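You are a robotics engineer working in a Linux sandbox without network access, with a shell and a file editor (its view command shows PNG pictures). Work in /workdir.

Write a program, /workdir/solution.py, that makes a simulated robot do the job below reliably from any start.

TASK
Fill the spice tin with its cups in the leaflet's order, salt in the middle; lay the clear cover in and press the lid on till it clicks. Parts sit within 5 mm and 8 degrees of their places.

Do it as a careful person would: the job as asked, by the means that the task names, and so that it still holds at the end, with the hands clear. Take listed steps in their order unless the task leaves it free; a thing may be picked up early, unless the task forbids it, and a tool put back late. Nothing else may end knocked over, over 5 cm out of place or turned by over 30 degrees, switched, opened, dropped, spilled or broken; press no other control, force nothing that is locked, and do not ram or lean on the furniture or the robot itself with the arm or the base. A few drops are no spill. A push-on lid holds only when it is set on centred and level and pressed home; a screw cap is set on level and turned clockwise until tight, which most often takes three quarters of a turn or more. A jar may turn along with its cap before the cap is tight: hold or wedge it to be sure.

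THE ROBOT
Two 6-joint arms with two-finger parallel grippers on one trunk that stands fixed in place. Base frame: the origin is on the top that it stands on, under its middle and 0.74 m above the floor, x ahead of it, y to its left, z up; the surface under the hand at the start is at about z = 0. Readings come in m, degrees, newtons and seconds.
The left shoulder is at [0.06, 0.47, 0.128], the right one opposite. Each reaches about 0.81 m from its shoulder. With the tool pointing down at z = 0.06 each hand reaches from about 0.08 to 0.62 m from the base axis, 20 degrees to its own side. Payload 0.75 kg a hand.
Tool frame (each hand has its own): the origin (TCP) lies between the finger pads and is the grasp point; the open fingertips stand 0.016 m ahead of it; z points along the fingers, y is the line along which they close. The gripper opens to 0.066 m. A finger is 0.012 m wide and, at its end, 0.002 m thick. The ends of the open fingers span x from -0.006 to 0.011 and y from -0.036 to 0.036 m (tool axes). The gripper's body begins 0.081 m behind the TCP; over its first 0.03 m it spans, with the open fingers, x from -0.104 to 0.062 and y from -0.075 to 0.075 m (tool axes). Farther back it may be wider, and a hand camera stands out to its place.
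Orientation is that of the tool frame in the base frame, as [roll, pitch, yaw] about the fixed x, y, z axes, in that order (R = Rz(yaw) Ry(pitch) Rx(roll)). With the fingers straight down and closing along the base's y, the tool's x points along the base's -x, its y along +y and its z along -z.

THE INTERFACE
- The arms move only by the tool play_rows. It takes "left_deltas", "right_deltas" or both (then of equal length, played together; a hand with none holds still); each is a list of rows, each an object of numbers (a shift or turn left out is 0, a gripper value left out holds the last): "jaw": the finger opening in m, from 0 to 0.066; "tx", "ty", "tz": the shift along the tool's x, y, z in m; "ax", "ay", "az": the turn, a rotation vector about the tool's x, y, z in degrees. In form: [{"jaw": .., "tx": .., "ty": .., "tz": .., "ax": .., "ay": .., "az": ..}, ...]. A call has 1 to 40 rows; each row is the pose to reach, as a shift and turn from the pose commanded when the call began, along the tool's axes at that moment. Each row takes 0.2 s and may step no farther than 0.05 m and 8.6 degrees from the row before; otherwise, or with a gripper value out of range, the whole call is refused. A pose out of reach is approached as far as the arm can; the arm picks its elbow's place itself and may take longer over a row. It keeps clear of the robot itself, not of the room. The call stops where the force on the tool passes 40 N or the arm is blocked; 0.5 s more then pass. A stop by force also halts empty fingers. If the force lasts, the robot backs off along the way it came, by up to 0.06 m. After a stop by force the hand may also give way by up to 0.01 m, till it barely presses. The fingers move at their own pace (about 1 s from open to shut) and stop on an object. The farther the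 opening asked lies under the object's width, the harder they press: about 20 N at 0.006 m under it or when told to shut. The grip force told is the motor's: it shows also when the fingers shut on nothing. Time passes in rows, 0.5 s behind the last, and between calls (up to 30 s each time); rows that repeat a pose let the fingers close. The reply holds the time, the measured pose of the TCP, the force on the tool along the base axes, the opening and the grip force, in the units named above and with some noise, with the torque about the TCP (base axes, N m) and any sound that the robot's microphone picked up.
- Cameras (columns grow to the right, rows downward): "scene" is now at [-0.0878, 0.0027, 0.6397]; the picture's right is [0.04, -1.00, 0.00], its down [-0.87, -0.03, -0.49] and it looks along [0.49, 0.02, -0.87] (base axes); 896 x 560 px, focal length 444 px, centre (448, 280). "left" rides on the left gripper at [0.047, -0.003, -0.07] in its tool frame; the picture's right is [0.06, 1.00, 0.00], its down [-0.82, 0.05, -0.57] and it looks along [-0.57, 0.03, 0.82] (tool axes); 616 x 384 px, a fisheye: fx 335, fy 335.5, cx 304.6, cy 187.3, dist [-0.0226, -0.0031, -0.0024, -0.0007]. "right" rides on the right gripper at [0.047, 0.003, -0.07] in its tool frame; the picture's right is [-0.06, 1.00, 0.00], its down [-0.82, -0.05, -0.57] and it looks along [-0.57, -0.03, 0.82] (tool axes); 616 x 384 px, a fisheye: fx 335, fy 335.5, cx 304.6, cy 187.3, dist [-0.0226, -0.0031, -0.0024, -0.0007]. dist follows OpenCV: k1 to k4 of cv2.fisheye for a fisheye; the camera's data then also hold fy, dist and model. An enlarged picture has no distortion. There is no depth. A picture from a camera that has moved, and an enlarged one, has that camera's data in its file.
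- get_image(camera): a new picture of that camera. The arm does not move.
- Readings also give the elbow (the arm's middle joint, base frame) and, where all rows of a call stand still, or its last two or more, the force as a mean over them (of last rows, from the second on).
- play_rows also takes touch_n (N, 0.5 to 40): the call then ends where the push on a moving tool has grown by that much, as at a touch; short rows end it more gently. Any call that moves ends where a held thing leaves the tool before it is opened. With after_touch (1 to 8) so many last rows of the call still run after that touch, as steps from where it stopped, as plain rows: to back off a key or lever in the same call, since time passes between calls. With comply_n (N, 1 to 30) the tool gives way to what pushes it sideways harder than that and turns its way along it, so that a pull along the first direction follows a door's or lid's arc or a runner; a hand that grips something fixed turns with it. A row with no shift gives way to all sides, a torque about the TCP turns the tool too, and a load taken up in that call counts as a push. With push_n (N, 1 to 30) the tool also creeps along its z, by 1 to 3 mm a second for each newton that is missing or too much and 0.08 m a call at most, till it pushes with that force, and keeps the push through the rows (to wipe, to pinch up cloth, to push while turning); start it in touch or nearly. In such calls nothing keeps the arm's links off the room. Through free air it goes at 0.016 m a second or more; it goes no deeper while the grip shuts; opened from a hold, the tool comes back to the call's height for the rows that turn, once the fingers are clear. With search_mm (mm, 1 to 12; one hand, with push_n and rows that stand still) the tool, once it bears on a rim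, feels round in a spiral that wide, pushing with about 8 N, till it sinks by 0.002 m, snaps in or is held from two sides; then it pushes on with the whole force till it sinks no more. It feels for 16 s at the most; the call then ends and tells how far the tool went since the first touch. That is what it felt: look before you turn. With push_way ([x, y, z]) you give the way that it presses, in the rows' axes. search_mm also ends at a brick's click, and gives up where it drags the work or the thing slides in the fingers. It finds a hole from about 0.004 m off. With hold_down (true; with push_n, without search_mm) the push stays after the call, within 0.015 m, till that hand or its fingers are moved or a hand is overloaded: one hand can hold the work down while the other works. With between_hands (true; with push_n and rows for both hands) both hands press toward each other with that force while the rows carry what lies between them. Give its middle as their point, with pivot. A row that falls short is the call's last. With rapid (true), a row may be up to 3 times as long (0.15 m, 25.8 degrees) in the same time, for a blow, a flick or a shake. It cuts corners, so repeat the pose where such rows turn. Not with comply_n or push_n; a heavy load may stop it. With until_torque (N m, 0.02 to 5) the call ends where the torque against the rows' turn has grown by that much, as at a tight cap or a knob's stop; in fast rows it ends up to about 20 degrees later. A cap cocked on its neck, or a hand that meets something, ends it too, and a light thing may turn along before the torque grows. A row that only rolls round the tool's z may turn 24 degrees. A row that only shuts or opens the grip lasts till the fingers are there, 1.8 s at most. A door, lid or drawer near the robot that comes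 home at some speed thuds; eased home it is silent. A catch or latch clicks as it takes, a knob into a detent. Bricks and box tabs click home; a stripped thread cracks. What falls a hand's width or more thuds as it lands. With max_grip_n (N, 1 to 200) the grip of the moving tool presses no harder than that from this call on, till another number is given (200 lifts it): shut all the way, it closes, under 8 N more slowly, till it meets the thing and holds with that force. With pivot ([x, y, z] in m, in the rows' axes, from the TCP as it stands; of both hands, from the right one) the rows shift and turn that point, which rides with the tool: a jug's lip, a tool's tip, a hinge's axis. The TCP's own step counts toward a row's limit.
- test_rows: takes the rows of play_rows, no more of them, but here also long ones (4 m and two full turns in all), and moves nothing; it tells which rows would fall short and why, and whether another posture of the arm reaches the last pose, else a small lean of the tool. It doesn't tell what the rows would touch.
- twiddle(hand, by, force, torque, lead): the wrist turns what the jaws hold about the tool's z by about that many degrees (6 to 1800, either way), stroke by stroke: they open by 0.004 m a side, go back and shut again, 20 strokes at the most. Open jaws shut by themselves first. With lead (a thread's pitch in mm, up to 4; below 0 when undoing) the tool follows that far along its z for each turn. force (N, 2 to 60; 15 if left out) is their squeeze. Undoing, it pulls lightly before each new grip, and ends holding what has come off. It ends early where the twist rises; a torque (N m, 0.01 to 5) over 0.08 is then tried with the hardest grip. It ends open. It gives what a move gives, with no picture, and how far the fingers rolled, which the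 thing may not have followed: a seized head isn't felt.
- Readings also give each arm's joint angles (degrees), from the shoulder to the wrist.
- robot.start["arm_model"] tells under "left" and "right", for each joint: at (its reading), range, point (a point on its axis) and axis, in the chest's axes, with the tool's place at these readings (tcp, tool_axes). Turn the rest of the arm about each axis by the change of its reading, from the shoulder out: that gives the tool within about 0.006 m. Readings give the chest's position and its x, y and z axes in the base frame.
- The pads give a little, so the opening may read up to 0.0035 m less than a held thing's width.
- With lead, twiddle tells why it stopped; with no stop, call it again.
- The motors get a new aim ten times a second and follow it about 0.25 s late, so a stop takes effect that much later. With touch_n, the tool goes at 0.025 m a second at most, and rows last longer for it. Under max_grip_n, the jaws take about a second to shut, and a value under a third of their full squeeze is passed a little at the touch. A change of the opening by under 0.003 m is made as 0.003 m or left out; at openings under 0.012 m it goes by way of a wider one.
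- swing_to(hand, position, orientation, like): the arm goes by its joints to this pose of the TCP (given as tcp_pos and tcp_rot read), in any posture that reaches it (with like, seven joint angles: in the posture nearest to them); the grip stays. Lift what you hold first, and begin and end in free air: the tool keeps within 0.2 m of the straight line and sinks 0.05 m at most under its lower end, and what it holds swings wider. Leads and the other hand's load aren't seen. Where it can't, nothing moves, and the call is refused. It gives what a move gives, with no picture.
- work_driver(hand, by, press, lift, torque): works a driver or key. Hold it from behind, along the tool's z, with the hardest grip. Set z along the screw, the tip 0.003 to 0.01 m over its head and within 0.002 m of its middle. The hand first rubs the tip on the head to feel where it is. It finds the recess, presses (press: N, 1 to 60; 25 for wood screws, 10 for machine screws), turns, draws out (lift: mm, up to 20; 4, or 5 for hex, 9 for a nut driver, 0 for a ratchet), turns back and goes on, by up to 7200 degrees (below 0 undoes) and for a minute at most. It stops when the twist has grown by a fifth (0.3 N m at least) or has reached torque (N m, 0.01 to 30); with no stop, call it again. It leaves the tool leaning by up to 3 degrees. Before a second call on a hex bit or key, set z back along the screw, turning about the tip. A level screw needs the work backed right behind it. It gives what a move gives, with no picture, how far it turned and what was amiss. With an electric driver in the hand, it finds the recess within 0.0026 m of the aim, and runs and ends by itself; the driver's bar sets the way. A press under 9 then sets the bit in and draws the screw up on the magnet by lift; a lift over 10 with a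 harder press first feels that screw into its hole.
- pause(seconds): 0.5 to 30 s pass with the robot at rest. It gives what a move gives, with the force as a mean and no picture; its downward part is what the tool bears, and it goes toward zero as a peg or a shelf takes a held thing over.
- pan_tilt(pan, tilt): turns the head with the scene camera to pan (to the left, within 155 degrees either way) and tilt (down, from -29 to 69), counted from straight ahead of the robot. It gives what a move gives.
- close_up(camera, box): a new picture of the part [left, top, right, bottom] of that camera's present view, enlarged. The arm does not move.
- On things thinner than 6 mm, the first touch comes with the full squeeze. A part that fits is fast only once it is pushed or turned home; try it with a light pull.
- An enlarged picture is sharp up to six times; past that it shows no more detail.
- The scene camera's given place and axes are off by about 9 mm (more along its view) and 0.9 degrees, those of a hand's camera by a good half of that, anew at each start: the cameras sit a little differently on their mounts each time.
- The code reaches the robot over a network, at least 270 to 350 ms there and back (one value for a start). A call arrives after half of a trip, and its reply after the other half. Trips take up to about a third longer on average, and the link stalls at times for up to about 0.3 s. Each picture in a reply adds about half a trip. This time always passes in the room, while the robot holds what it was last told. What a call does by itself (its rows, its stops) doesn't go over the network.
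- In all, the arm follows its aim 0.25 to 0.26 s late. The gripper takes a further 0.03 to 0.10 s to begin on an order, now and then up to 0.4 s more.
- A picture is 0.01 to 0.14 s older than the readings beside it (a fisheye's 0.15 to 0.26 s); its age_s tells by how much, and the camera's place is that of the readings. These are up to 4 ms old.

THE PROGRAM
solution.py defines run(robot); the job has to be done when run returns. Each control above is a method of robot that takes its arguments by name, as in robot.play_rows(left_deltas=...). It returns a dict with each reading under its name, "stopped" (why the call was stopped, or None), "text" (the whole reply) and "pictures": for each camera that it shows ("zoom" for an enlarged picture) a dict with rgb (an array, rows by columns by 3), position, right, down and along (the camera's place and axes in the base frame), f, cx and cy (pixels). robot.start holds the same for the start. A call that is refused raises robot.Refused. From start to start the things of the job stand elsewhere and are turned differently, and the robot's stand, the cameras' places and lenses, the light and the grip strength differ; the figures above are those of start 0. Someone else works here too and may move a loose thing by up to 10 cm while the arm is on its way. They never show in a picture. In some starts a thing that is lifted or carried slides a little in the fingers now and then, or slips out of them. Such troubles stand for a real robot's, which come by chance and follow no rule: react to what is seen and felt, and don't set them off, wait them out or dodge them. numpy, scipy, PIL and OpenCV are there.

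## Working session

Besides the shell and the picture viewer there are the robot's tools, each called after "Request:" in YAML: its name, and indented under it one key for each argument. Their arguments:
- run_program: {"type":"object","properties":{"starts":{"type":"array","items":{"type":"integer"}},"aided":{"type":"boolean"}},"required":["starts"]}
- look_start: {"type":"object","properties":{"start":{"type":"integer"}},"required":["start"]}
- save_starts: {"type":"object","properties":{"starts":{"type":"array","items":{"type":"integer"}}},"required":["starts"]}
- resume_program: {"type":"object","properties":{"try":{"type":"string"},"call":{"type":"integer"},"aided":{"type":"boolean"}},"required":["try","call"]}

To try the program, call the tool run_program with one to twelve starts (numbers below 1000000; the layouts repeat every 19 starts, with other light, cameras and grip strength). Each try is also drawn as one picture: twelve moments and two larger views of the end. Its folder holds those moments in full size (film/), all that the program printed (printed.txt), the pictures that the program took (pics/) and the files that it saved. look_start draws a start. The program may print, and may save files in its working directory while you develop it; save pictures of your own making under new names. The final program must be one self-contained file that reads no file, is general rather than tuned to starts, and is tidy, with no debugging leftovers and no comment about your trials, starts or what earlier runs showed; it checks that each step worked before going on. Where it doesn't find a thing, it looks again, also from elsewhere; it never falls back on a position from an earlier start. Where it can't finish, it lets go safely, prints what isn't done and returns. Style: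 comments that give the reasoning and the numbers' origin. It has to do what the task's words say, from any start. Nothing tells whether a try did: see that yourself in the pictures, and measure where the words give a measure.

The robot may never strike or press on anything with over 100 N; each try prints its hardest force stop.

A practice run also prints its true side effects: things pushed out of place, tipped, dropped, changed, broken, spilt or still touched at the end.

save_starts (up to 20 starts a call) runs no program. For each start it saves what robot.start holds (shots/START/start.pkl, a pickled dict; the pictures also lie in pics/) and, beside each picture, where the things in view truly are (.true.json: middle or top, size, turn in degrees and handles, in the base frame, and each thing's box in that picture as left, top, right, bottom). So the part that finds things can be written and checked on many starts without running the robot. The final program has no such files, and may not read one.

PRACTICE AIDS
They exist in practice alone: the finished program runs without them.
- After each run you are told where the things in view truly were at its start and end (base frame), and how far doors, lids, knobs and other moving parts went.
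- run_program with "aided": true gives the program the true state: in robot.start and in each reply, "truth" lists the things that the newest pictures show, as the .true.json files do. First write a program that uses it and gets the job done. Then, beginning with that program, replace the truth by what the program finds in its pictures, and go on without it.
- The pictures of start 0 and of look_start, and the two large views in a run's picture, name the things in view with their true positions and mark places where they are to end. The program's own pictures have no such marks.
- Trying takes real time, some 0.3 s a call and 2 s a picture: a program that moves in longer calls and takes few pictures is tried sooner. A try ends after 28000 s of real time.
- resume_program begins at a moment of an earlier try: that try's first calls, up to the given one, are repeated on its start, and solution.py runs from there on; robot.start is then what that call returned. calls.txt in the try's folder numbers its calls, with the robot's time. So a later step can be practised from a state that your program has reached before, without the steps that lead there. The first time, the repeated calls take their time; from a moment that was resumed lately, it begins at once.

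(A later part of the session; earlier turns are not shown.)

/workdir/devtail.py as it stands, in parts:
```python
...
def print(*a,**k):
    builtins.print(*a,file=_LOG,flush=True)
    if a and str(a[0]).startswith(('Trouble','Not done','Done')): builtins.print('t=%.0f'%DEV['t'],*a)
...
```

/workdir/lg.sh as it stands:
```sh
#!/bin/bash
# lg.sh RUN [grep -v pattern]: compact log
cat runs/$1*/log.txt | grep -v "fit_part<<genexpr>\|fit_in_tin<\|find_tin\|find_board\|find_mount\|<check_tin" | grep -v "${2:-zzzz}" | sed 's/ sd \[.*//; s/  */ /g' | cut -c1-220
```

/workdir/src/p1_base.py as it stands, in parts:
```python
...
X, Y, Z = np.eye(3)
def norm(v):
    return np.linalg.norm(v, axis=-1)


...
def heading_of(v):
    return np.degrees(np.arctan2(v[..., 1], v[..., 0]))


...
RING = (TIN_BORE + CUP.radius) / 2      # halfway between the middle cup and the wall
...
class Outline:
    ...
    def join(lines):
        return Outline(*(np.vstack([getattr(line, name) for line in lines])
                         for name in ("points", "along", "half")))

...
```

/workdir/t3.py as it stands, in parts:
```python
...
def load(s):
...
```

Request:
run_program:
  starts: [95,92,97,98,99,100,101,102,103,104]
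  aided: true

```text
start 95: the program ran to its end; ended at 683 s after 381 calls; force stops 0; side effects: none; picture: runs/037_start95/film.png
truly, at the start (base frame, m): round spice tin middle [0.32, -0.005, 0.043], turned -90.0 degrees; salt cup middle [0.186, -0.249, 0.025], turned 154.0 degrees; turmeric cup middle [0.223, 0.32, 0.031], turned 165.0 degrees; chilli cup middle [0.477, -0.005, 0.031], turned -90.0 degrees; oregano cup middle [0.196, -0.156, 0.027], turned 119.0 degrees; coriander cup middle [0.477, 0.083, 0.031], turned -90.0 degrees; peppercorn cup middle [0.198, 0.157, 0.027], turned 71.0 degrees; cumin cup middle [0.465, -0.084, 0.031], turned -13.0 degrees; clear cover middle [0.429, 0.279, 0.021], turned -90.0 degrees; spice tin lid middle [0.413, -0.237, 0.029], turned -90.0 degrees; dark wooden board middle [0.365, -0.005, 0.006], turned -90.0 degrees; red napkin middle [0.356, 0.485, 0.021], its own corners [[0.315, 0.506, 0.001], [0.341, 0.385, 0.003], [0.331, 0.545, 0.03], [0.366, 0.573, 0.001]], 20% lying open; spice tin leaflet middle [0.625, -0.005, 0.133], turned -90.0 degrees
truly, at the end (base frame, m): round spice tin middle [0.321, -0.004, 0.043], turned -90.0 degrees; salt cup middle [0.322, -0.005, 0.035], turned 15.0 degrees; turmeric cup middle [0.371, -0.035, 0.035], turned -109.0 degrees; chilli cup middle [0.372, 0.026, 0.035], turned -160.0 degrees; oregano cup middle [0.32, 0.054, 0.035], turned 55.0 degrees; coriander cup middle [0.269, 0.026, 0.035], turned 105.0 degrees; peppercorn cup middle [0.268, -0.032, 0.035], turned 44.0 degrees; cumin cup middle [0.32, -0.064, 0.035], turned -153.0 degrees; clear cover middle [0.321, -0.006, 0.063], turned -137.0 degrees; spice tin lid middle [0.321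, -0.004, 0.084], turned -45.0 degrees; red napkin middle [0.356, 0.485, 0.021], its own corners [[0.315, 0.506, 0.001], [0.341, 0.385, 0.003], [0.331, 0.545, 0.03], [0.366, 0.573, 0.001]], 20% lying open; red tape gun middle [0.159, 0.766, 0.029], turned 10.0 degrees
t=285 Trouble: the left arm was stopped in row 4 (left hand): the held thing left the tool; the commanded pose is now the measured one
t=613 Trouble: the right arm was stopped in row 4 (right hand): the held thing left the tool; the commanded pose is now the measured one
t=682 Done: the cups, the cover and the lid are in their places.

start 92: the program ran to its end; ended at 574 s after 348 calls; force stops 0; side effects: none; picture: runs/037_start92/film.png
truly, at the start (base frame, m): round spice tin middle [0.27, -0.005, 0.043], turned -90.0 degrees; salt cup middle [0.143, -0.254, 0.026], turned 19.0 degrees; turmeric cup middle [0.117, 0.205, 0.019], turned 155.0 degrees; chilli cup middle [0.427, -0.005, 0.031], turned -90.0 degrees; oregano cup middle [0.145, -0.153, 0.027], turned -70.0 degrees; coriander cup middle [0.427, 0.083, 0.031], turned -90.0 degrees; peppercorn cup middle [0.198, 0.314, 0.031], turned 124.0 degrees; cumin cup middle [0.427, -0.093, 0.031], turned -90.0 degrees; clear cover middle [0.363, 0.227, 0.021], turned -90.0 degrees; spice tin lid middle [0.363, -0.237, 0.029], turned -90.0 degrees; red napkin middle [0.306, 0.485, 0.021], its own corners [[0.265, 0.505, 0.001], [0.291, 0.385, 0.003], [0.281, 0.545, 0.03], [0.316, 0.573, 0.001]], 20% lying open; dark wooden board middle [0.315, -0.005, 0.006], turned -90.0 degrees
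truly, at the end (base frame, m): round spice tin middle [0.271, -0.001, 0.043], turned -91.0 degrees; salt cup middle [0.272, -0.002, 0.035], turned -95.0 degrees; turmeric cup middle [0.321, -0.033, 0.035], turned -140.0 degrees; chilli cup middle [0.321, 0.029, 0.035], turned -151.0 degrees; oregano cup middle [0.271, 0.055, 0.035], turned -143.0 degrees; coriander cup middle [0.219, 0.029, 0.035], turned 11.0 degrees; peppercorn cup middle [0.22, -0.029, 0.035], turned -171.0 degrees; cumin cup middle [0.269, -0.06, 0.035], turned -146.0 degrees; clear cover middle [0.271, 0.0, 0.063], turned -70.0 degrees; spice tin lid middle [0.271, -0.001, 0.084], turned 50.0 degrees; red napkin middle [0.306, 0.485, 0.021], its own corners [[0.265, 0.505, 0.001], [0.291, 0.385, 0.003], [0.281, 0.545, 0.03], [0.316, 0.573, 0.001]], 20% lying open
t=573 Done: the cups, the cover and the lid are in their places.

start 97: the program ran to its end; ended at 606 s after 348 calls; force stops 0; side effects: none; picture: runs/037_start97/film.png
truly, at the start (base frame, m): round spice tin middle [0.32, 0.045, 0.043], turned -90.0 degrees; salt cup middle [0.171, -0.2, 0.019], turned 16.0 degrees; turmeric cup middle [0.192, 0.328, 0.026], turned 36.0 degrees; chilli cup middle [0.474, 0.032, 0.031], turned 85.0 degrees; oregano cup middle [0.216, -0.112, 0.031], turned 53.0 degrees; coriander cup middle [0.477, 0.133, 0.031], turned -90.0 degrees; peppercorn cup middle [0.233, 0.22, 0.031], turned -14.0 degrees; cumin cup middle [0.477, -0.043, 0.031], turned -90.0 degrees; clear cover middle [0.413, 0.277, 0.021], turned -90.0 degrees; spice tin lid middle [0.413, -0.187, 0.029], turned -90.0 degrees; red napkin middle [0.356, 0.535, 0.021], its own corners [[0.315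, 0.555, 0.001], [0.341, 0.435, 0.003], [0.331, 0.595, 0.03], [0.366, 0.623, 0.001]], 20% lying open
truly, at the end (base frame, m): round spice tin middle [0.32, 0.043, 0.043], turned -89.0 degrees; salt cup middle [0.32, 0.043, 0.035], turned -48.0 degrees; turmeric cup middle [0.371, 0.016, 0.035], turned 164.0 degrees; chilli cup middle [0.372, 0.072, 0.035], turned -178.0 degrees; oregano cup middle [0.319, 0.103, 0.035], turned 43.0 degrees; coriander cup middle [0.269, 0.074, 0.035], turned 11.0 degrees; peppercorn cup middle [0.268, 0.016, 0.035], turned -79.0 degrees; cumin cup middle [0.319, -0.015, 0.035], turned -128.0 degrees; clear cover middle [0.32, 0.043, 0.063], turned -91.0 degrees; spice tin lid middle [0.32, 0.043, 0.084], turned -31.0 degrees; red napkin middle [0.356, 0.535, 0.021], its own corners [[0.315, 0.555, 0.001], [0.341, 0.435, 0.003], [0.331, 0.595, 0.03], [0.366, 0.623, 0.001]], 20% lying open; red tape gun middle [0.159, 0.816, 0.029], turned 10.0 degrees
t=605 Done: the cups, the cover and the lid are in their places.

start 98: the program ran to its end; ended at 616 s after 364 calls; force stops 0; side effects: none; picture: runs/037_start98/film.png
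truly, at the start (base frame, m): round spice tin middle [0.32, -0.055, 0.043], turned -90.0 degrees; salt cup middle [0.172, -0.336, 0.019], turned 89.0 degrees; turmeric cup middle [0.163, 0.196, 0.019], turned 29.0 degrees; chilli cup middle [0.477, -0.055, 0.031], turned -90.0 degrees; oregano cup middle [0.22, -0.212, 0.031], turned 123.0 degrees; coriander cup middle [0.477, 0.033, 0.031], turned -90.0 degrees; peppercorn cup middle [0.163, 0.084, 0.019], turned 121.0 degrees; cumin cup middle [0.477, -0.143, 0.031], turned -90.0 degrees; clear cover middle [0.374, 0.21, 0.021], turned -171.0 degrees; spice tin lid middle [0.413, -0.287, 0.029], turned -90.0 degrees; dark wooden board middle [0.365, -0.055, 0.006], turned -90.0 degrees; spice tin leaflet middle [0.629, -0.069, 0.133], turned -90.0 degrees; red napkin middle [0.356, 0.435, 0.021], its own corners [[0.315, 0.456, 0.001], [0.341, 0.335, 0.003], [0.331, 0.495, 0.03], [0.366, 0.523, 0.001]], 20% lying open
truly, at the end (base frame, m): round spice tin middle [0.322, -0.058, 0.043], turned -88.0 degrees; salt cup middle [0.323, -0.058, 0.035], turned 35.0 degrees; turmeric cup middle [0.373, -0.088, 0.035], turned 75.0 degrees; chilli cup middle [0.373, -0.028, 0.035], turned -152.0 degrees; oregano cup middle [0.32, 0.0, 0.035], turned -161.0 degrees; coriander cup middle [0.272, -0.029, 0.035], turned -11.0 degrees; peppercorn cup middle [0.27, -0.088, 0.035], turned 176.0 degrees; cumin cup middle [0.319, -0.117, 0.035], turned -143.0 degrees; clear cover middle [0.322, -0.058, 0.063], turned -161.0 degrees; spice tin lid middle [0.322, -0.058, 0.084], turned -55.0 degrees; red napkin middle [0.356, 0.435, 0.021], its own corners [[0.315, 0.456, 0.001], [0.341, 0.335, 0.003], [0.331, 0.495, 0.03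], [0.366, 0.523, 0.001]], 20% lying open; red tape gun middle [0.159, 0.716, 0.029], turned 10.0 degrees
t=354 Trouble: the peppercorn is not where it was
t=616 Done: the cups, the cover and the lid are in their places.

start 99: the program ran to its end; ended at 683 s after 402 calls; force stops 0; side effects: none; picture: runs/037_start99/film.png
truly, at the start (base frame, m): round spice tin middle [0.27, -0.005, 0.043], turned -90.0 degrees; salt cup middle [0.144, -0.311, 0.026], turned -161.0 degrees; turmeric cup middle [0.232, 0.189, 0.031], turned 174.0 degrees; chilli cup middle [0.427, -0.054, 0.031], turned -13.0 degrees; oregano cup middle [0.185, -0.224, 0.031], turned 89.0 degrees; coriander cup middle [0.427, 0.083, 0.031], turned -90.0 degrees; peppercorn cup middle [0.122, 0.247, 0.019], turned 33.0 degrees; cumin cup middle [0.4, -0.176, 0.031], turned -108.0 degrees; clear cover middle [0.363, 0.227, 0.021], turned -90.0 degrees; spice tin lid middle [0.342, -0.33, 0.029], turned -99.0 degrees; dark wooden board middle [0.315, -0.005, 0.006], turned -90.0 degrees; spice tin leaflet middle [0.575, -0.005, 0.133], turned -90.0 degrees; red napkin middle [0.306, 0.485, 0.021], its own corners [[0.265, 0.505, 0.001], [0.291, 0.385, 0.003], [0.281, 0.545, 0.03], [0.316, 0.573, 0.001]], 20% lying open
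truly, at the end (base frame, m): round spice tin middle [0.271, -0.004, 0.043], turned -90.0 degrees; salt cup middle [0.271, -0.005, 0.035], turned 158.0 degrees; turmeric cup middle [0.322, -0.034, 0.035], turned -140.0 degrees; chilli cup middle [0.322, 0.026, 0.035], turned -30.0 degrees; oregano cup middle [0.27, 0.056, 0.035], turned 135.0 degrees; coriander cup middle [0.219, 0.027, 0.035], turned -30.0 degrees; peppercorn cup middle [0.219, -0.033, 0.035], turned 39.0 degrees; cumin cup middle [0.27, -0.064, 0.035], turned -93.0 degrees; clear cover middle [0.27, -0.004, 0.063], turned 153.0 degrees; spice tin lid middle [0.271, -0.004, 0.084], turned -60.0 degrees; red napkin middle [0.306, 0.485, 0.021], its own corners [[0.265, 0.505, 0.001], [0.291, 0.385, 0.003], [0.281, 0.545, 0.03], [0.316, 0.573, 0.001]], 20% lying open; red tape gun middle [0.109, 0.766, 0.029], turned 10.0 degrees
t=152 Trouble: the oregano is not where it was
t=399 Trouble: the left arm was stopped in row 4 (left hand): the held thing left the tool; the commanded pose is now the measured one
t=442 Trouble: the left arm was stopped in row 4 (left hand): the held thing left the tool; the commanded pose is now the measured one
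t=682 Done: the cups, the cover and the lid are in their places.

start 100: the program ran to its end; ended at 560 s after 326 calls; force stops 0; side effects: none; picture: runs/037_start100/film.png
truly, at the start (base frame, m): round spice tin middle [0.32, -0.055, 0.043], turned -90.0 degrees; salt cup middle [0.178, -0.345, 0.019], turned 102.0 degrees; turmeric cup middle [0.214, 0.249, 0.031], turned 5.0 degrees; chilli cup middle [0.477, -0.055, 0.031], turned -90.0 degrees; oregano cup middle [0.191, -0.209, 0.026], turned -108.0 degrees; coriander cup middle [0.477, 0.033, 0.031], turned -90.0 degrees; peppercorn cup middle [0.262, 0.135, 0.031], turned 22.0 degrees; cumin cup middle [0.477, -0.143, 0.031], turned -90.0 degrees; clear cover middle [0.413, 0.177, 0.021], turned -90.0 degrees; spice tin lid middle [0.413, -0.287, 0.029], turned -90.0 degrees; dark wooden board middle [0.365, -0.055, 0.006], turned -90.0 degrees; red napkin middle [0.356, 0.435, 0.021], its own corners [[0.315, 0.456, 0.001], [0.341, 0.335, 0.003], [0.331, 0.495, 0.03], [0.366, 0.523, 0.001]], 20% lying open; spice tin leaflet middle [0.625, -0.055, 0.133], turned -90.0 degrees
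truly, at the end (base frame, m): round spice tin middle [0.321, -0.053, 0.043], turned -90.0 degrees; salt cup middle [0.321, -0.053, 0.035], turned 62.0 degrees; turmeric cup middle [0.37, -0.084, 0.035], turned 45.0 degrees; chilli cup middle [0.372, -0.025, 0.035], turned -154.0 degrees; oregano cup middle [0.321, 0.007, 0.035], turned -153.0 degrees; coriander cup middle [0.27, -0.023, 0.035], turned -15.0 degrees; peppercorn cup middle [0.268, -0.082, 0.035], turned 126.0 degrees; cumin cup middle [0.319, -0.113, 0.035], turned -141.0 degrees; clear cover middle [0.32, -0.053, 0.063], turned -80.0 degrees; spice tin lid middle [0.321, -0.053, 0.084], turned -55.0 degrees; red napkin middle [0.356, 0.435, 0.021], its own corners [[0.315, 0.456, 0.001], [0.341, 0.335, 0.003], [0.331, 0.495, 0.03], [0.366, 0.523, 0.001]], 20% lying open; red tape gun middle [0.159, 0.716, 0.029], turned 10.0 degrees
t=559 Done: the cups, the cover and the lid are in their places.

start 101: the program ran to its end; ended at 568 s after 334 calls; force stops 0; side effects: none; picture: runs/037_start101/film.png
truly, at the start (base frame, m): round spice tin middle [0.32, -0.005, 0.043], turned -90.0 degrees; salt cup middle [0.17, -0.194, 0.019], turned -155.0 degrees; turmeric cup middle [0.242, 0.144, 0.031], turned 168.0 degrees; chilli cup middle [0.477, -0.005, 0.031], turned -90.0 degrees; oregano cup middle [0.194, -0.302, 0.027], turned -36.0 degrees; coriander cup middle [0.458, 0.087, 0.031], turned -180.0 degrees; peppercorn cup middle [0.168, 0.279, 0.019], turned -131.0 degrees; cumin cup middle [0.477, -0.093, 0.031], turned -90.0 degrees; clear cover middle [0.413, 0.227, 0.021], turned -90.0 degrees; spice tin lid middle [0.413, -0.237, 0.029], turned -90.0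 degrees; dark wooden board middle [0.365, -0.005, 0.006], turned -90.0 degrees; red napkin middle [0.356, 0.485, 0.021], its own corners [[0.315, 0.505, 0.001], [0.341, 0.385, 0.003], [0.331, 0.545, 0.03], [0.366, 0.573, 0.001]], 20% lying open; spice tin leaflet middle [0.63, 0.01, 0.133], turned -90.0 degrees
truly, at the end (base frame, m): round spice tin middle [0.321, -0.004, 0.043], turned -90.0 degrees; salt cup middle [0.321, -0.004, 0.035], turned 140.0 degrees; turmeric cup middle [0.371, -0.035, 0.035], turned -157.0 degrees; chilli cup middle [0.371, 0.025, 0.035], turned -160.0 degrees; oregano cup middle [0.319, 0.055, 0.035], turned -130.0 degrees; coriander cup middle [0.268, 0.025, 0.035], turned -105.0 degrees; peppercorn cup middle [0.268, -0.034, 0.035], turned 180.0 degrees; cumin cup middle [0.319, -0.064, 0.035], turned 126.0 degrees; clear cover middle [0.32, -0.004, 0.063], turned -125.0 degrees; spice tin lid middle [0.321, -0.004, 0.084], turned -15.0 degrees; red napkin middle [0.356, 0.485, 0.021], its own corners [[0.315, 0.505, 0.001], [0.341, 0.385, 0.003], [0.331, 0.545, 0.03], [0.366, 0.573, 0.001]], 20% lying open; red tape gun middle [0.159, 0.766, 0.029], turned 10.0 degrees
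t=361 Trouble: the peppercorn is not where it was
t=568 Done: the cups, the cover and the lid are in their places.

start 102: the program ran to its end; ended at 588 s after 333 calls; force stops 0; side effects: none; picture: runs/037_start102/film.png
truly, at the start (base frame, m): round spice tin middle [0.32, -0.055, 0.043], turned -90.0 degrees; salt cup middle [0.272, -0.38, 0.031], turned 66.0 degrees; turmeric cup middle [0.193, 0.247, 0.026], turned -65.0 degrees; chilli cup middle [0.477, -0.055, 0.031], turned -90.0 degrees; oregano cup middle [0.185, -0.204, 0.025], turned -163.0 degrees; coriander cup middle [0.477, 0.033, 0.031], turned -90.0 degrees; peppercorn cup middle [0.172, 0.121, 0.019], turned 72.0 degrees; cumin cup middle [0.477, -0.143, 0.031], turned -90.0 degrees; clear cover middle [0.411, 0.195, 0.021], turned 95.0 degrees; spice tin lid middle [0.413, -0.287, 0.029], turned -90.0 degrees; dark wooden board middle [0.365, -0.055, 0.006], turned -90.0 degrees; spice tin leaflet middle [0.625, -0.055, 0.133], turned -90.0 degrees; red napkin middle [0.356, 0.435, 0.021], its own corners [[0.315, 0.455, 0.001], [0.341, 0.335, 0.003], [0.331, 0.495, 0.03], [0.366, 0.523, 0.001]], 20% lying open
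truly, at the end (base frame, m): round spice tin middle [0.319, -0.055, 0.043], turned -90.0 degrees; salt cup middle [0.32, -0.055, 0.035], turned 46.0 degrees; turmeric cup middle [0.37, -0.084, 0.035], turned 41.0 degrees; chilli cup middle [0.37, -0.026, 0.035], turned -103.0 degrees; oregano cup middle [0.321, 0.005, 0.035], turned 149.0 degrees; coriander cup middle [0.268, -0.026, 0.035], turned -16.0 degrees; peppercorn cup middle [0.266, -0.084, 0.035], turned 128.0 degrees; cumin cup middle [0.318, -0.115, 0.035], turned -149.0 degrees; clear cover middle [0.32, -0.055, 0.063], turned 35.0 degrees; spice tin lid middle [0.319, -0.055, 0.084], turned -55.0 degrees; red napkin middle [0.356, 0.435, 0.021], its own corners [[0.315, 0.455, 0.001], [0.341, 0.335, 0.003], [0.331, 0.495, 0.03], [0.366, 0.523, 0.001]], 20% lying open; red tape gun middle [0.159, 0.716, 0.029], turned 10.0 degrees
t=197 Trouble: the chilli is not where it was
t=587 Done: the cups, the cover and the lid are in their places.

start 103: the program ran to its end; ended at 591 s after 355 calls; force stops 0; side effects: none; picture: runs/037_start103/film.png
truly, at the start (base frame, m): round spice tin middle [0.316, -0.058, 0.043], turned -90.0 degrees; salt cup middle [0.238, -0.335, 0.031], turned -77.0 degrees; turmeric cup middle [0.265, 0.114, 0.031], turned -107.0 degrees; chilli cup middle [0.473, -0.059, 0.031], turned -90.0 degrees; oregano cup middle [0.255, -0.21, 0.031], turned -90.0 degrees; coriander cup middle [0.474, 0.029, 0.031], turned -90.0 degrees; peppercorn cup middle [0.169, 0.096, 0.019], turned 32.0 degrees; cumin cup middle [0.473, -0.147, 0.031], turned -90.0 degrees; clear cover middle [0.411, 0.173, 0.021], turned -90.0 degrees; spice tin lid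 middle [0.435, -0.387, 0.028], turned -97.0 degrees; dark wooden board middle [0.361, -0.059, 0.006], turned -90.0 degrees; spice tin leaflet middle [0.625, -0.055, 0.133], turned -90.0 degrees; red napkin middle [0.356, 0.435, 0.021], its own corners [[0.315, 0.456, 0.001], [0.341, 0.335, 0.003], [0.331, 0.495, 0.03], [0.366, 0.523, 0.001]], 20% lying open
truly, at the end (base frame, m): round spice tin middle [0.317, -0.057, 0.043], turned -90.0 degrees; salt cup middle [0.317, -0.056, 0.035], turned -107.0 degrees; turmeric cup middle [0.366, -0.088, 0.035], turned -66.0 degrees; chilli cup middle [0.368, -0.027, 0.035], turned -149.0 degrees; oregano cup middle [0.316, 0.003, 0.035], turned -10.0 degrees; coriander cup middle [0.265, -0.027, 0.035], turned -80.0 degrees; peppercorn cup middle [0.265, -0.087, 0.035], turned 91.0 degrees; cumin cup middle [0.315, -0.116, 0.035], turned -155.0 degrees; clear cover middle [0.316, -0.057, 0.063], turned -65.0 degrees; spice tin lid middle [0.317, -0.057, 0.084], turned -46.0 degrees; red napkin middle [0.356, 0.435, 0.021], its own corners [[0.315, 0.456, 0.001], [0.341, 0.335, 0.003], [0.331, 0.495, 0.03], [0.366, 0.523, 0.001]], 20% lying open; red tape gun middle [0.159, 0.716, 0.029], turned 10.0 degrees
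t=425 Trouble: the right arm was stopped in row 7 (right hand): the held thing left the tool; the commanded pose is now the measured one
t=590 Done: the cups, the cover and the lid are in their places.

start 104: the program ran to its end; ended at 538 s after 322 calls; force stops 0; side effects: none; picture: runs/037_start104/film.png
truly, at the start (base frame, m): round spice tin middle [0.32, -0.055, 0.043], turned -90.0 degrees; salt cup middle [0.213, -0.355, 0.031], turned -86.0 degrees; turmeric cup middle [0.237, 0.246, 0.031], turned 12.0 degrees; chilli cup middle [0.477, -0.055, 0.031], turned -90.0 degrees; oregano cup middle [0.161, -0.137, 0.019], turned 90.0 degrees; coriander cup middle [0.477, 0.033, 0.031], turned -90.0 degrees; peppercorn cup middle [0.161, 0.094, 0.019], turned 178.0 degrees; cumin cup middle [0.477, -0.143, 0.031], turned -90.0 degrees; clear cover middle [0.413, 0.177, 0.021], turned -90.0 degrees; spice tin lid middle [0.413, -0.287, 0.029], turned -90.0 degrees; dark wooden board middle [0.365, -0.055, 0.006], turned -90.0 degrees; spice tin leaflet middle [0.625, -0.055, 0.133], turned -90.0 degrees; red napkin middle [0.356, 0.435, 0.021], its own corners [[0.315, 0.456, 0.001], [0.341, 0.335, 0.003], [0.331, 0.495, 0.03], [0.366, 0.523, 0.001]], 20% lying open
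truly, at the end (base frame, m): round spice tin middle [0.32, -0.053, 0.043], turned -90.0 degrees; salt cup middle [0.32, -0.051, 0.035], turned -115.0 degrees; turmeric cup middle [0.371, -0.084, 0.035], turned 45.0 degrees; chilli cup middle [0.372, -0.024, 0.035], turned -159.0 degrees; oregano cup middle [0.321, 0.006, 0.035], turned 45.0 degrees; coriander cup middle [0.267, -0.023, 0.035], turned -16.0 degrees; peppercorn cup middle [0.268, -0.082, 0.035], turned -136.0 degrees; cumin cup middle [0.318, -0.113, 0.035], turned -148.0 degrees; clear cover middle [0.321, -0.052, 0.063], turned -146.0 degrees; spice tin lid middle [0.32, -0.053, 0.084], turned -55.0 degrees; red napkin middle [0.356, 0.435, 0.021], its own corners [[0.315, 0.456, 0.001], [0.341, 0.335, 0.003], [0.331, 0.495, 0.03], [0.366, 0.523, 0.001]], 20% lying open; red tape gun middle [0.159, 0.716, 0.029], turned 10.0 degrees
t=537 Done: the cups, the cover and the lid are in their places.
```

```bash
cd /workdir && ls runs | tail -4 && cat t23.py && python t23.py 'runs/037*'; diff -r src old/src_033 | head -90
```

```text
037_start95
037_start97
037_start98
037_start99
from dev import *
ORDER = {"salt": None, "oregano": 90, "chilli": 30, "turmeric": -30, "cumin": -90, "peppercorn": -150, "coriander": 150}
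for r in sorted(sum((glob.glob(p) for p in sys.argv[1:]),[])):
    D=pickle.load(open(r+'/dev.pkl','rb')); T=D['truth']
    if D['t']<300: continue
    tin=T['round spice tin']; c=np.array(tin['centre']); out=[]
    for n,a in ORDER.items():
        p=np.array(T[n+' cup']['centre']); g=c+(0 if a is None else RING*toward(a+tin['yaw']+90)); out.append('%4.1f'%(norm((p-g)[:2])*1e3))
    print(r,tin['yaw'],*out,'| cover %.1f'%(norm((np.array(T['clear cover']['centre'])-c)[:2])*1e3))
runs/037_start100 -90.0  0.0  1.3  1.4  2.5  2.4  2.2  0.7 | cover 1.0
runs/037_start101 -90.0  0.0  2.0  0.9  1.8  2.4  2.3  2.2 | cover 1.0
runs/037_start102 -90.0  1.0  2.4  0.4  0.4  1.6  2.2  0.4 | cover 1.0
runs/037_start103 -90.0  1.0  1.6  0.7  2.5  2.0  1.3  1.3 | cover 1.0
runs/037_start104 -90.0  2.0  1.0  1.2  1.7  2.4  1.2  2.3 | cover 1.4
runs/037_start92 -91.0  1.4  2.9  2.0  1.8  1.0  0.6  1.7 | cover 1.0
runs/037_start95 -90.0  1.4  1.2  0.7  1.8  1.6  2.6  1.3 | cover 2.0
runs/037_start97 -89.0  0.0  1.3  2.1  1.5  2.1  3.6  2.6 | cover 0.0
runs/037_start98 -88.0  1.0  0.7  1.6  2.6  5.1  2.5  2.3 | cover 0.0
runs/037_start99 -90.0  1.0  1.6  0.7  0.7  1.6  1.2  2.0 | cover 1.0
diff -r src/p1_base.py old/src_033/p1_base.py
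122d121
< FALLEN = 40             # a cup that leans by more lies on its side, or on its head
142,145d140
< 
<     @property
<     def lying(self):
<         return FALLEN < self.tilt < 180 - FALLEN
diff -r src/p3_arm.py old/src_033/p3_arm.py
90,92c90
<         yaw, lean, tilt = Rotation.from_matrix(axes).as_euler("ZYX", degrees=True)
<         yaw -= 360 * np.rint((yaw + self.angles_at(T)[5]) / 360)    # round the way that the wrist rolls
<         return np.r_[heading_of(w), norm(w[:2]), T[2, 3], yaw, lean, tilt]
---
>         return np.r_[heading_of(w), norm(w[:2]), T[2, 3], Rotation.from_matrix(axes).as_euler("ZYX", degrees=True)]
diff -r src/p4_plan.py old/src_033/p4_plan.py
5a6
> FALLEN = 40             # a cup that leans by more lies on its side, or on its head
59c60
<         spare = 0.02 if not self.in_tin else 0.01 if self.part.lying else 0.004
---
>         spare = 0.02 if not self.in_tin else 0.01 if FALLEN < self.part.tilt < 180 - FALLEN else 0.004
diff -r src/p5_scene.py old/src_033/p5_scene.py
74,77c74,75
<     """Whether a fit lies on the line of sight to another, as a whole or with
<     one end on the other's rim; then both were made from the same edges."""
<     pairs = ((part.middle, other.middle, 0.02), (part.top, other.top, 0.008), (part.foot, other.top, 0.008))
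<     return part.shape is other.shape and any(norm(np.cross(a - b, unit(b - eye))) < near for a, b, near in pairs)
---
>     """Whether two fits lie on one line of sight, and so are of one thing."""
>     return part.shape is other.shape and norm(np.cross(part.middle - other.middle, unit(other.middle - eye))) < 0.02
248,249c246,247
<         least = max([part.shape.least] + [score for score, rival in rivals if rival.lying])
<         return quality > least and not upturned(view, part, self.tin)
---
>         return not upturned(view, part, self.tin) and quality > max([part.shape.least] + [
>             score for score, rival in rivals if rival.tilt > FALLEN])
diff -r src/p6_job.py old/src_033/p6_job.py
79,80c79,80
<         """Where a missing part may lie.  The scene camera looks where it was last seen, where something has
<         changed, and into the tin; then the hands look there from above, and at last all over the table."""
---
>         """Where a missing part may lie.  The scene camera looks where something has changed, and into the
>         tin; then the hands look there from above, and at last all over the table."""
82c82
<         spots = [scene.parts[key].middle for key in (name, "tin") if key in scene.parts] + scene.changes()
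---
>         spots = scene.changes() + [scene.tin.middle]
93,94c93
<         views agree on it.  These look from both ends of its axis too, to tell a cup's mouth from its foot.
<         The corners of an arm's base can pass for a lying cup, so what no hand could take is passed over."""
---
>         views agree on it.  These look from both ends of its axis too, to tell a cup's mouth from its foot."""
100,104c99,101
<             for quality, part in sorted(fits, key=lambda entry: -entry[0]):
<                 agreeing = sum(norm(other.middle - part.middle) < 0.01 and abs(other.axis @ part.axis) > 0.98
<                                for _, other in fits)
<                 if quality > part.shape.least + 0.1 and agreeing > 1 and (
<                         inside(scene.tin, part) or Stop(scene, name, part).takes(self.arms)):
---
>             for _, part in sorted(fits, key=lambda entry: -entry[0]):
>                 if sum(norm(other.middle - part.middle) < 0.01 and abs(other.axis @ part.axis) > 0.98
>                        for _, other in fits) > 1:
```

```bash
cd /workdir && cat > t44.py <<'E'
from dev import *
for r in sorted(sum((glob.glob(p) for p in sys.argv[1:]),[])):
    D=pickle.load(open(r+'/dev.pkl','rb')); last=None; out=[]; T={}
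    for n,name,kw,rep in D['calls']:
        for t in rep.get('truth') or []: T[t['name']]=t
        if 'round spice tin' not in T: continue
        t=T['round spice tin']; s=(round(t['centre'][0]*1e3),round(t['centre'][1]*1e3),t['yaw'])
        if last and s!=last:
            c=np.array(t['centre']); k=sum(norm((np.array(v['centre'])-c)[:2])<0.07 and v['centre'][2]<0.1 for m,v in T.items() if 'cup' in m or 'cover' in m or 'lid' in m)
            out.append('#%d(%d) %+d,%+d,%+d'%(k,n,s[0]-last[0],s[1]-last[1],s[2]-last[2]))
        last=s
    print(r[5:],' '.join(out))
E
python t44.py 'runs/037*' 'runs/028*'; ./lg.sh 037_start98 | grep "TRUE\|SEEN" | tail -8
```

```text
028_start54 #2(91) +0,+1,+0 #2(94) +0,+2,-1 #9(312) +0,+0,+1 #9(319) +0,-1,+0 #9(321) +0,+0,-1 #9(323) +0,+1,+0
028_start55 #3(117) +2,+0,+1 #3(118) +0,+1,+0 #5(204) +0,-1,+0
028_start58 #2(86) +0,+1,+0 #2(90) +0,+2,+0 #9(311) +1,+0,+0
028_start59 #2(90) +0,+1,+0 #9(334) +1,+1,+0 #9(335) +0,+1,+0
028_start60 #3(166) +0,+1,+0 #5(263) +1,-1,+1 #6(329) -1,-1,+0
028_start61 
028_start62 #2(106) +0,+1,+0
028_start65 #2(88) +0,+0,-1 #9(387) +0,+1,+0
037_start100 #2(93) +0,+1,+0 #3(127) +1,+1,+0 #6(228) +0,-1,+0 #7(253) +0,+1,+0
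037_start101 #9(328) +1,+1,+0
037_start102 #2(89) +0,+1,+0 #6(233) +0,-1,+0 #6(234) -1,+0,+0
037_start103 #3(121) +1,+0,+0 #7(293) -1,+0,+0 #7(294) +0,+1,+0 #9(349) +1,+0,+0
037_start104 #2(89) +0,+1,+0 #2(93) +0,+2,+0 #6(220) +0,-1,+0
037_start92 #2(98) +0,+2,-1 #2(99) +0,+2,+0 #9(343) +1,+0,+0
037_start95 #3(118) +1,+1,+0 #4(184) +0,-1,+0 #9(375) +1,+1,+0 #9(376) -1,+0,+0
037_start97 #5(190) +0,-1,+1 #5(191) +0,-1,+0 #9(342) +1,+2,+0 #9(343) -1,-2,+0
037_start98 #5(197) +2,-3,+1 #6(249) +0,+0,+1
037_start99 #2(112) +0,+1,+0 #4(172) +1,+0,+0
 TRUE tin [ 0.322 -0.058 0.043] | salt r1 a0.0 z35 t0 | turm r59 a-30.5 z35 t0 | chil r59 a30.5 z35 t0 | oreg r58 a92.0 z35 t0 | cumi r58 a-93.0 z35 t0
 SEEN salt r0.7 a-31.4 z54.0 t0 | oreg r58.6 a91.0 z54.0 t0 | chil r59.4 a29.6 z54.0 t0 | turm r60.1 a-31.8 z54.0 t0 | cumi r59.3 a-94.4 z54.0 t0
 TRUE tin [ 0.322 -0.058 0.043] | salt r1 a-90.0 z35 t0 | turm r59 a-30.5 z35 t0 | chil r58 a31.0 z35 t0 | oreg r58 a92.0 z35 t0 | pepp r60 a-150.0 z35 t0 | cumi r59 a-92.9 z35 t0
 SEEN salt r0.7 a-32.5 z54.0 t0 | oreg r58.6 a91.1 z54.0 t0 | chil r59.4 a29.7 z54.0 t0 | turm r60.1 a-31.7 z54.0 t0 | cumi r59.4 a-94.1 z54.0 t0 | pepp r60.6 a-151.0 z54.0 t0
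 TRUE tin [ 0.322 -0.058 0.043] | salt r1 a-90.0 z35 t0 | turm r59 a-30.5 z35 t0 | chil r58 a31.0 z35 t0 | oreg r58 a92.0 z35 t0 | cori r60 a153.4 z35 t0 | pepp r60 a-150.0 z35 t0 | cumi r59 a-92.9 z35 t0
 SEEN salt r0.7 a-33.7 z54.0 t0 | oreg r58.6 a91.1 z54.0 t0 | chil r59.4 a29.7 z54.0 t0 | turm r60.1 a-31.7 z54.0 t0 | cumi r59.6 a-94.0 z54.0 t0 | pepp r60.6 a-150.7 z54.0 t0 | cori r60.9 a151.7 z54.0 t0
 TRUE tin [ 0.322 -0.058 0.043] | salt r0 a0.0 z35 t0 | turm r59 a-30.5 z35 t0 | chil r58 a31.0 z35 t0 | oreg r58 a92.0 z35 t0 | cori r58 a149.9 z35 t0 | pepp r60 a-150.0 z35 t0 | cumi r59 a-92.9 z35 t0
 SEEN salt r0.6 a-33.3 z54.0 t0 | oreg r58.6 a91.1 z54.0 t0 | chil r59.4 a29.7 z54.0 t0 | turm r60.1 a-31.7 z54.0 t0 | cumi r59.6 a-94.0 z54.0 t0 | pepp r60.6 a-150.7 z54.0 t0 | cori r58.3 a148.6 z54.0 t0
```

```bash
cd /workdir && cat > t45.py <<'E'
from dev import *
ORDER = {"oregano": 90, "chilli": 30, "turmeric": -30, "cumin": -90, "peppercorn": -150, "coriander": 150}
A=[];R=[];YAW=[];NU=[]
for r in sorted(sum((glob.glob(p) for p in sys.argv[1:]),[])):
    D=pickle.load(open(r+'/dev.pkl','rb')); T=D['truth']
    tin=T['round spice tin']; c=np.array(tin['centre'])
    if T['spice tin lid']['centre'][2]<0.08: continue
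    d=np.array([T[n+' cup']['centre'] for n in ORDER])-c
    a=(heading_of(d)-list(ORDER.values())+180)%360-180; A.append(np.radians(a)*RING*1e3); R.append(norm(d[:,:2])*1e3); YAW.append((tin['yaw']+90+9*(tin['yaw']>0))%180)
    NU.append(sum(1 for c in D['calls'] if c[1]=='play_rows' and abs(list(c[2].values())[0][-1].get('jaw',0)-0.042)<1e-9))
A=np.array(A);R=np.array(R)
np.set_printoptions(precision=1)
print(len(A),'tangential mean',A.mean(0),'sd',A.std(0),'min',A.min(0),'max',A.max(0)); print('radius',R.mean(0),R.std(0))
print('spread (max-min)',np.sort(A.max(1)-A.min(1))); print('vs oregano',np.sort(abs(A-A[:,:1]).max(1))); print('yaw',YAW); print('nudges',NU)
E
python t45.py 'runs/037*' 'runs/028*' 'runs/034*' 'runs/036*'
```

```text
30 tangential mean [ 0.4 -0.4 -1.  -1.3 -0.5  0.3] sd [1.3 1.  1.2 1.2 1.3 1.3] min [-3.  -3.1 -3.5 -3.1 -2.6 -2.7] max [3.  1.5 2.2 2.1 2.7 2.2]
radius [59.1 58.7 58.7 59.3 59.5 59.6] [1.  0.9 0.8 1.  0.8 0.8]
spread (max-min) [1.9 2.  2.2 2.3 2.4 2.5 2.5 2.6 2.7 2.9 3.  3.1 3.2 3.3 3.4 3.7 3.9 3.9 4.  4.  4.  4.  4.1 4.1 4.2 4.2 4.8 5.  5.  5.8]
vs oregano [1.2 1.4 1.5 1.7 1.9 2.  2.  2.2 2.3 2.4 2.7 2.8 2.9 3.  3.  3.  3.  3.1 3.2 3.4 3.4 3.5 3.6 3.9 3.9 4.  4.1 5.  5.  5.7]
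yaw [179.0, 1.0, 0.0, 0.0, 1.0, 0.0, 0.0, 179.0, 179.0, 0.0, 179.0, 0.0, 0.0, 0.0, 179.0, 178.0, 179.0, 0.0, 1.0, 0.0, 0.0, 0.0, 0.0, 0.0, 0.0, 179.0, 0.0, 1.0, 2.0, 0.0]
nudges [0, 0, 0, 0, 3, 0, 0, 1, 0, 1, 1, 0, 0, 0, 0, 4, 1, 0, 1, 0, 0, 0, 0, 0, 0, 0, 0, 1, 1, 0]
```

```bash
cd /workdir && cat > t46.py <<'E'
import glob,re,sys,pickle,numpy as np
ORDER = {"oreg": 90, "chil": 30, "turm": -30, "cumi": -90, "pepp": -150, "cori": 150}
first=[]
for r in sorted(sum((glob.glob(p) for p in sys.argv[1:]),[])):
    D=pickle.load(open(r+'/dev.pkl','rb')); Y=[t['yaw'] for c in D['calls'] for t in c[3].get('truth') or [] if t['name']=='round spice tin']
    prev={}; tot=[]; errs=[]
    B=[F for F in D['fits'] if F['who'].startswith('find_board')]; hs=[]
    for b in B:
        P=b['outline'][0]@b['motion'][:3,:3].T; e=P[19]-P[0]; hs.append((np.degrees(np.arctan2(e[1],e[0]))+45)%90-45)
    for l in open(r+'/log.txt'):
        if 'SEEN' not in l: continue
        cur={m[0]:(float(m[1]),float(m[2])) for m in re.findall(r'(\w+) r([\d.]+) a(-?[\d.]+)',l) if m[0]!='salt'}
        d=[cur[k][1]-prev[k][1] for k in cur if k in prev]
        if d: tot.append(np.median(d))
        for k in cur:
            if k not in prev: first.append((list(ORDER).index(k),cur[k][1]-ORDER[k]-hs[-1],cur[k][0]-58.7))
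        prev=cur
    print(r[5:],'true %+d'%(Y[-1]-Y[0]),'tracked %.1f'%sum(tot),np.round(tot,1),'board',np.round(hs,2))
F=np.array(first)
for k in range(6): f=F[F[:,0]==k]; print(k,'tan',f[:,1].mean().round(1),f[:,1].std().round(1),'rad',f[:,2].mean().round(1),f[:,2].std().round(1))
m=np.hypot(F[:,1]*1.02,F[:,2]); print([(t,(m>t).mean().round(2)) for t in (2,2.5,3,3.5)])
E
python t46.py 'runs/037*' 'runs/028*'
```

```text
028_start54 true -1 tracked 0.0 [0. 0. 0. 0. 0.] board [0.51]
028_start55 true +1 tracked 1.0 [1. 0. 0. 0. 0.] board [0.27 0.3 ]
028_start58 true +0 tracked 0.2 [0.  0.1 0.1 0.  0. ] board [-0.41]
028_start59 true +0 tracked -0.2 [-0.1 -0.1  0.   0.   0. ] board [0.1]
028_start60 true +1 tracked 1.8 [0.3 0.6 0.3 0.  0.  0.5 0.  0. ] board [0.03 0.02 0.02 0.01]
028_start61 true +0 tracked 0.1 [0.  0.  0.1 0.  0. ] board [-0.27 -0.29]
028_start62 true +0 tracked 0.2 [0.  0.2 0.  0.  0. ] board [ 0.02 -0.02]
028_start65 true -1 tracked 0.0 [0. 0. 0. 0. 0. 0.] board [-1.1  -1.09 -1.08]
037_start100 true +0 tracked 0.7 [0.4 0.2 0.  0.  0. ] board [0.2]
037_start101 true +0 tracked 0.7 [0.7 0.  0.  0.  0. ] board [-0.54 -0.54]
037_start102 true +0 tracked 0.3 [0.  0.  0.  0.3 0. ] board [-0.4  -0.41]
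037_start103 true +0 tracked 0.3 [0.1 0.  0.1 0.  0. ] board [-0.63 -0.61]
037_start104 true +0 tracked 0.3 [-0.1  0.   0.1  0.3  0. ] board [-0.47]
037_start92 true -1 tracked 1.2 [0.  1.2 0.  0.  0. ] board [-0.45]
037_start95 true +0 tracked 0.5 [ 0.4  0.2  0.   0.  -0.1] board [-0.14 -0.1  -0.12]
037_start97 true +1 tracked 1.4 [ 0.   0.8  1.1 -0.4  0.   0. ] board [-0.06]
037_start98 true +2 tracked 2.4 [0.3 0.6 1.5 0.1 0.  0. ] board [-1.12 -1.12]
037_start99 true +0 tracked -0.2 [ 0.  -0.2  0.   0.   0. ] board [0.35 0.33 0.34 0.31]
0 tan 0.8 0.9 rad 1.1 1.2
1 tan -0.3 1.1 rad 0.8 0.7
2 tan -1.4 1.0 rad 0.8 0.8
3 tan -1.6 1.0 rad 1.3 0.6
4 tan -0.9 1.1 rad 1.6 0.7
5 tan 0.7 1.2 rad 1.9 0.3
[(2, np.float64(0.57)), (2.5, np.float64(0.21)), (3, np.float64(0.06)), (3.5, np.float64(0.02))]
```

```bash
cd /workdir && wc -l src/p*.py && cat b.sh && ls
```

```text
  236 src/p1_base.py
  263 src/p2_vision.py
  411 src/p3_arm.py
  115 src/p4_plan.py
  330 src/p5_scene.py
  410 src/p6_job.py
 1765 total
#!/bin/bash
cat src/p*.py devtail.py ${1:-tail_job.py} > solution.py; python -m pyflakes solution.py 2>/dev/null | grep -v redefinition | head; python -c "import ast;ast.parse(open('solution.py').read())"
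an1.py
an2.py
an3.py
an4.py
an5.py
an6.py
an7.py
an8.py
an9.py
b.sh
cases.pkl
colours.pkl
dev.py
devtail.py
devtail_fric.py
ed.py
kin.py
lg.sh
lib0.py
mont.py
old
pics
runs
shots
solution.py
src
start0
t1.py
t10.py
t11.py
t12.py
t13.py
t14.py
t15.py
t16.py
t17.py
t18.py
t19.py
t2.py
t20.py
t21.py
t22.py
t23.py
t24.py
t25.py
t26.py
t27.py
t28.py
t29.py
t3.py
t30.py
t31.py
t32.py
t33.py
t34.py
t35.py
t36.py
t37.py
t38.py
t39.py
t4.py
t40.py
t41.py
t42.py
t43.py
t44.py
t45.py
t46.py
t5.py
t6.py
t7.py
t8.py
t9.py
tail_base.py
tail_drop.py
tail_head.py
tail_job.py
tail_lay.py
tail_probe.py
tail_survey.py
tf.py
vis0.py
vis1.py
```

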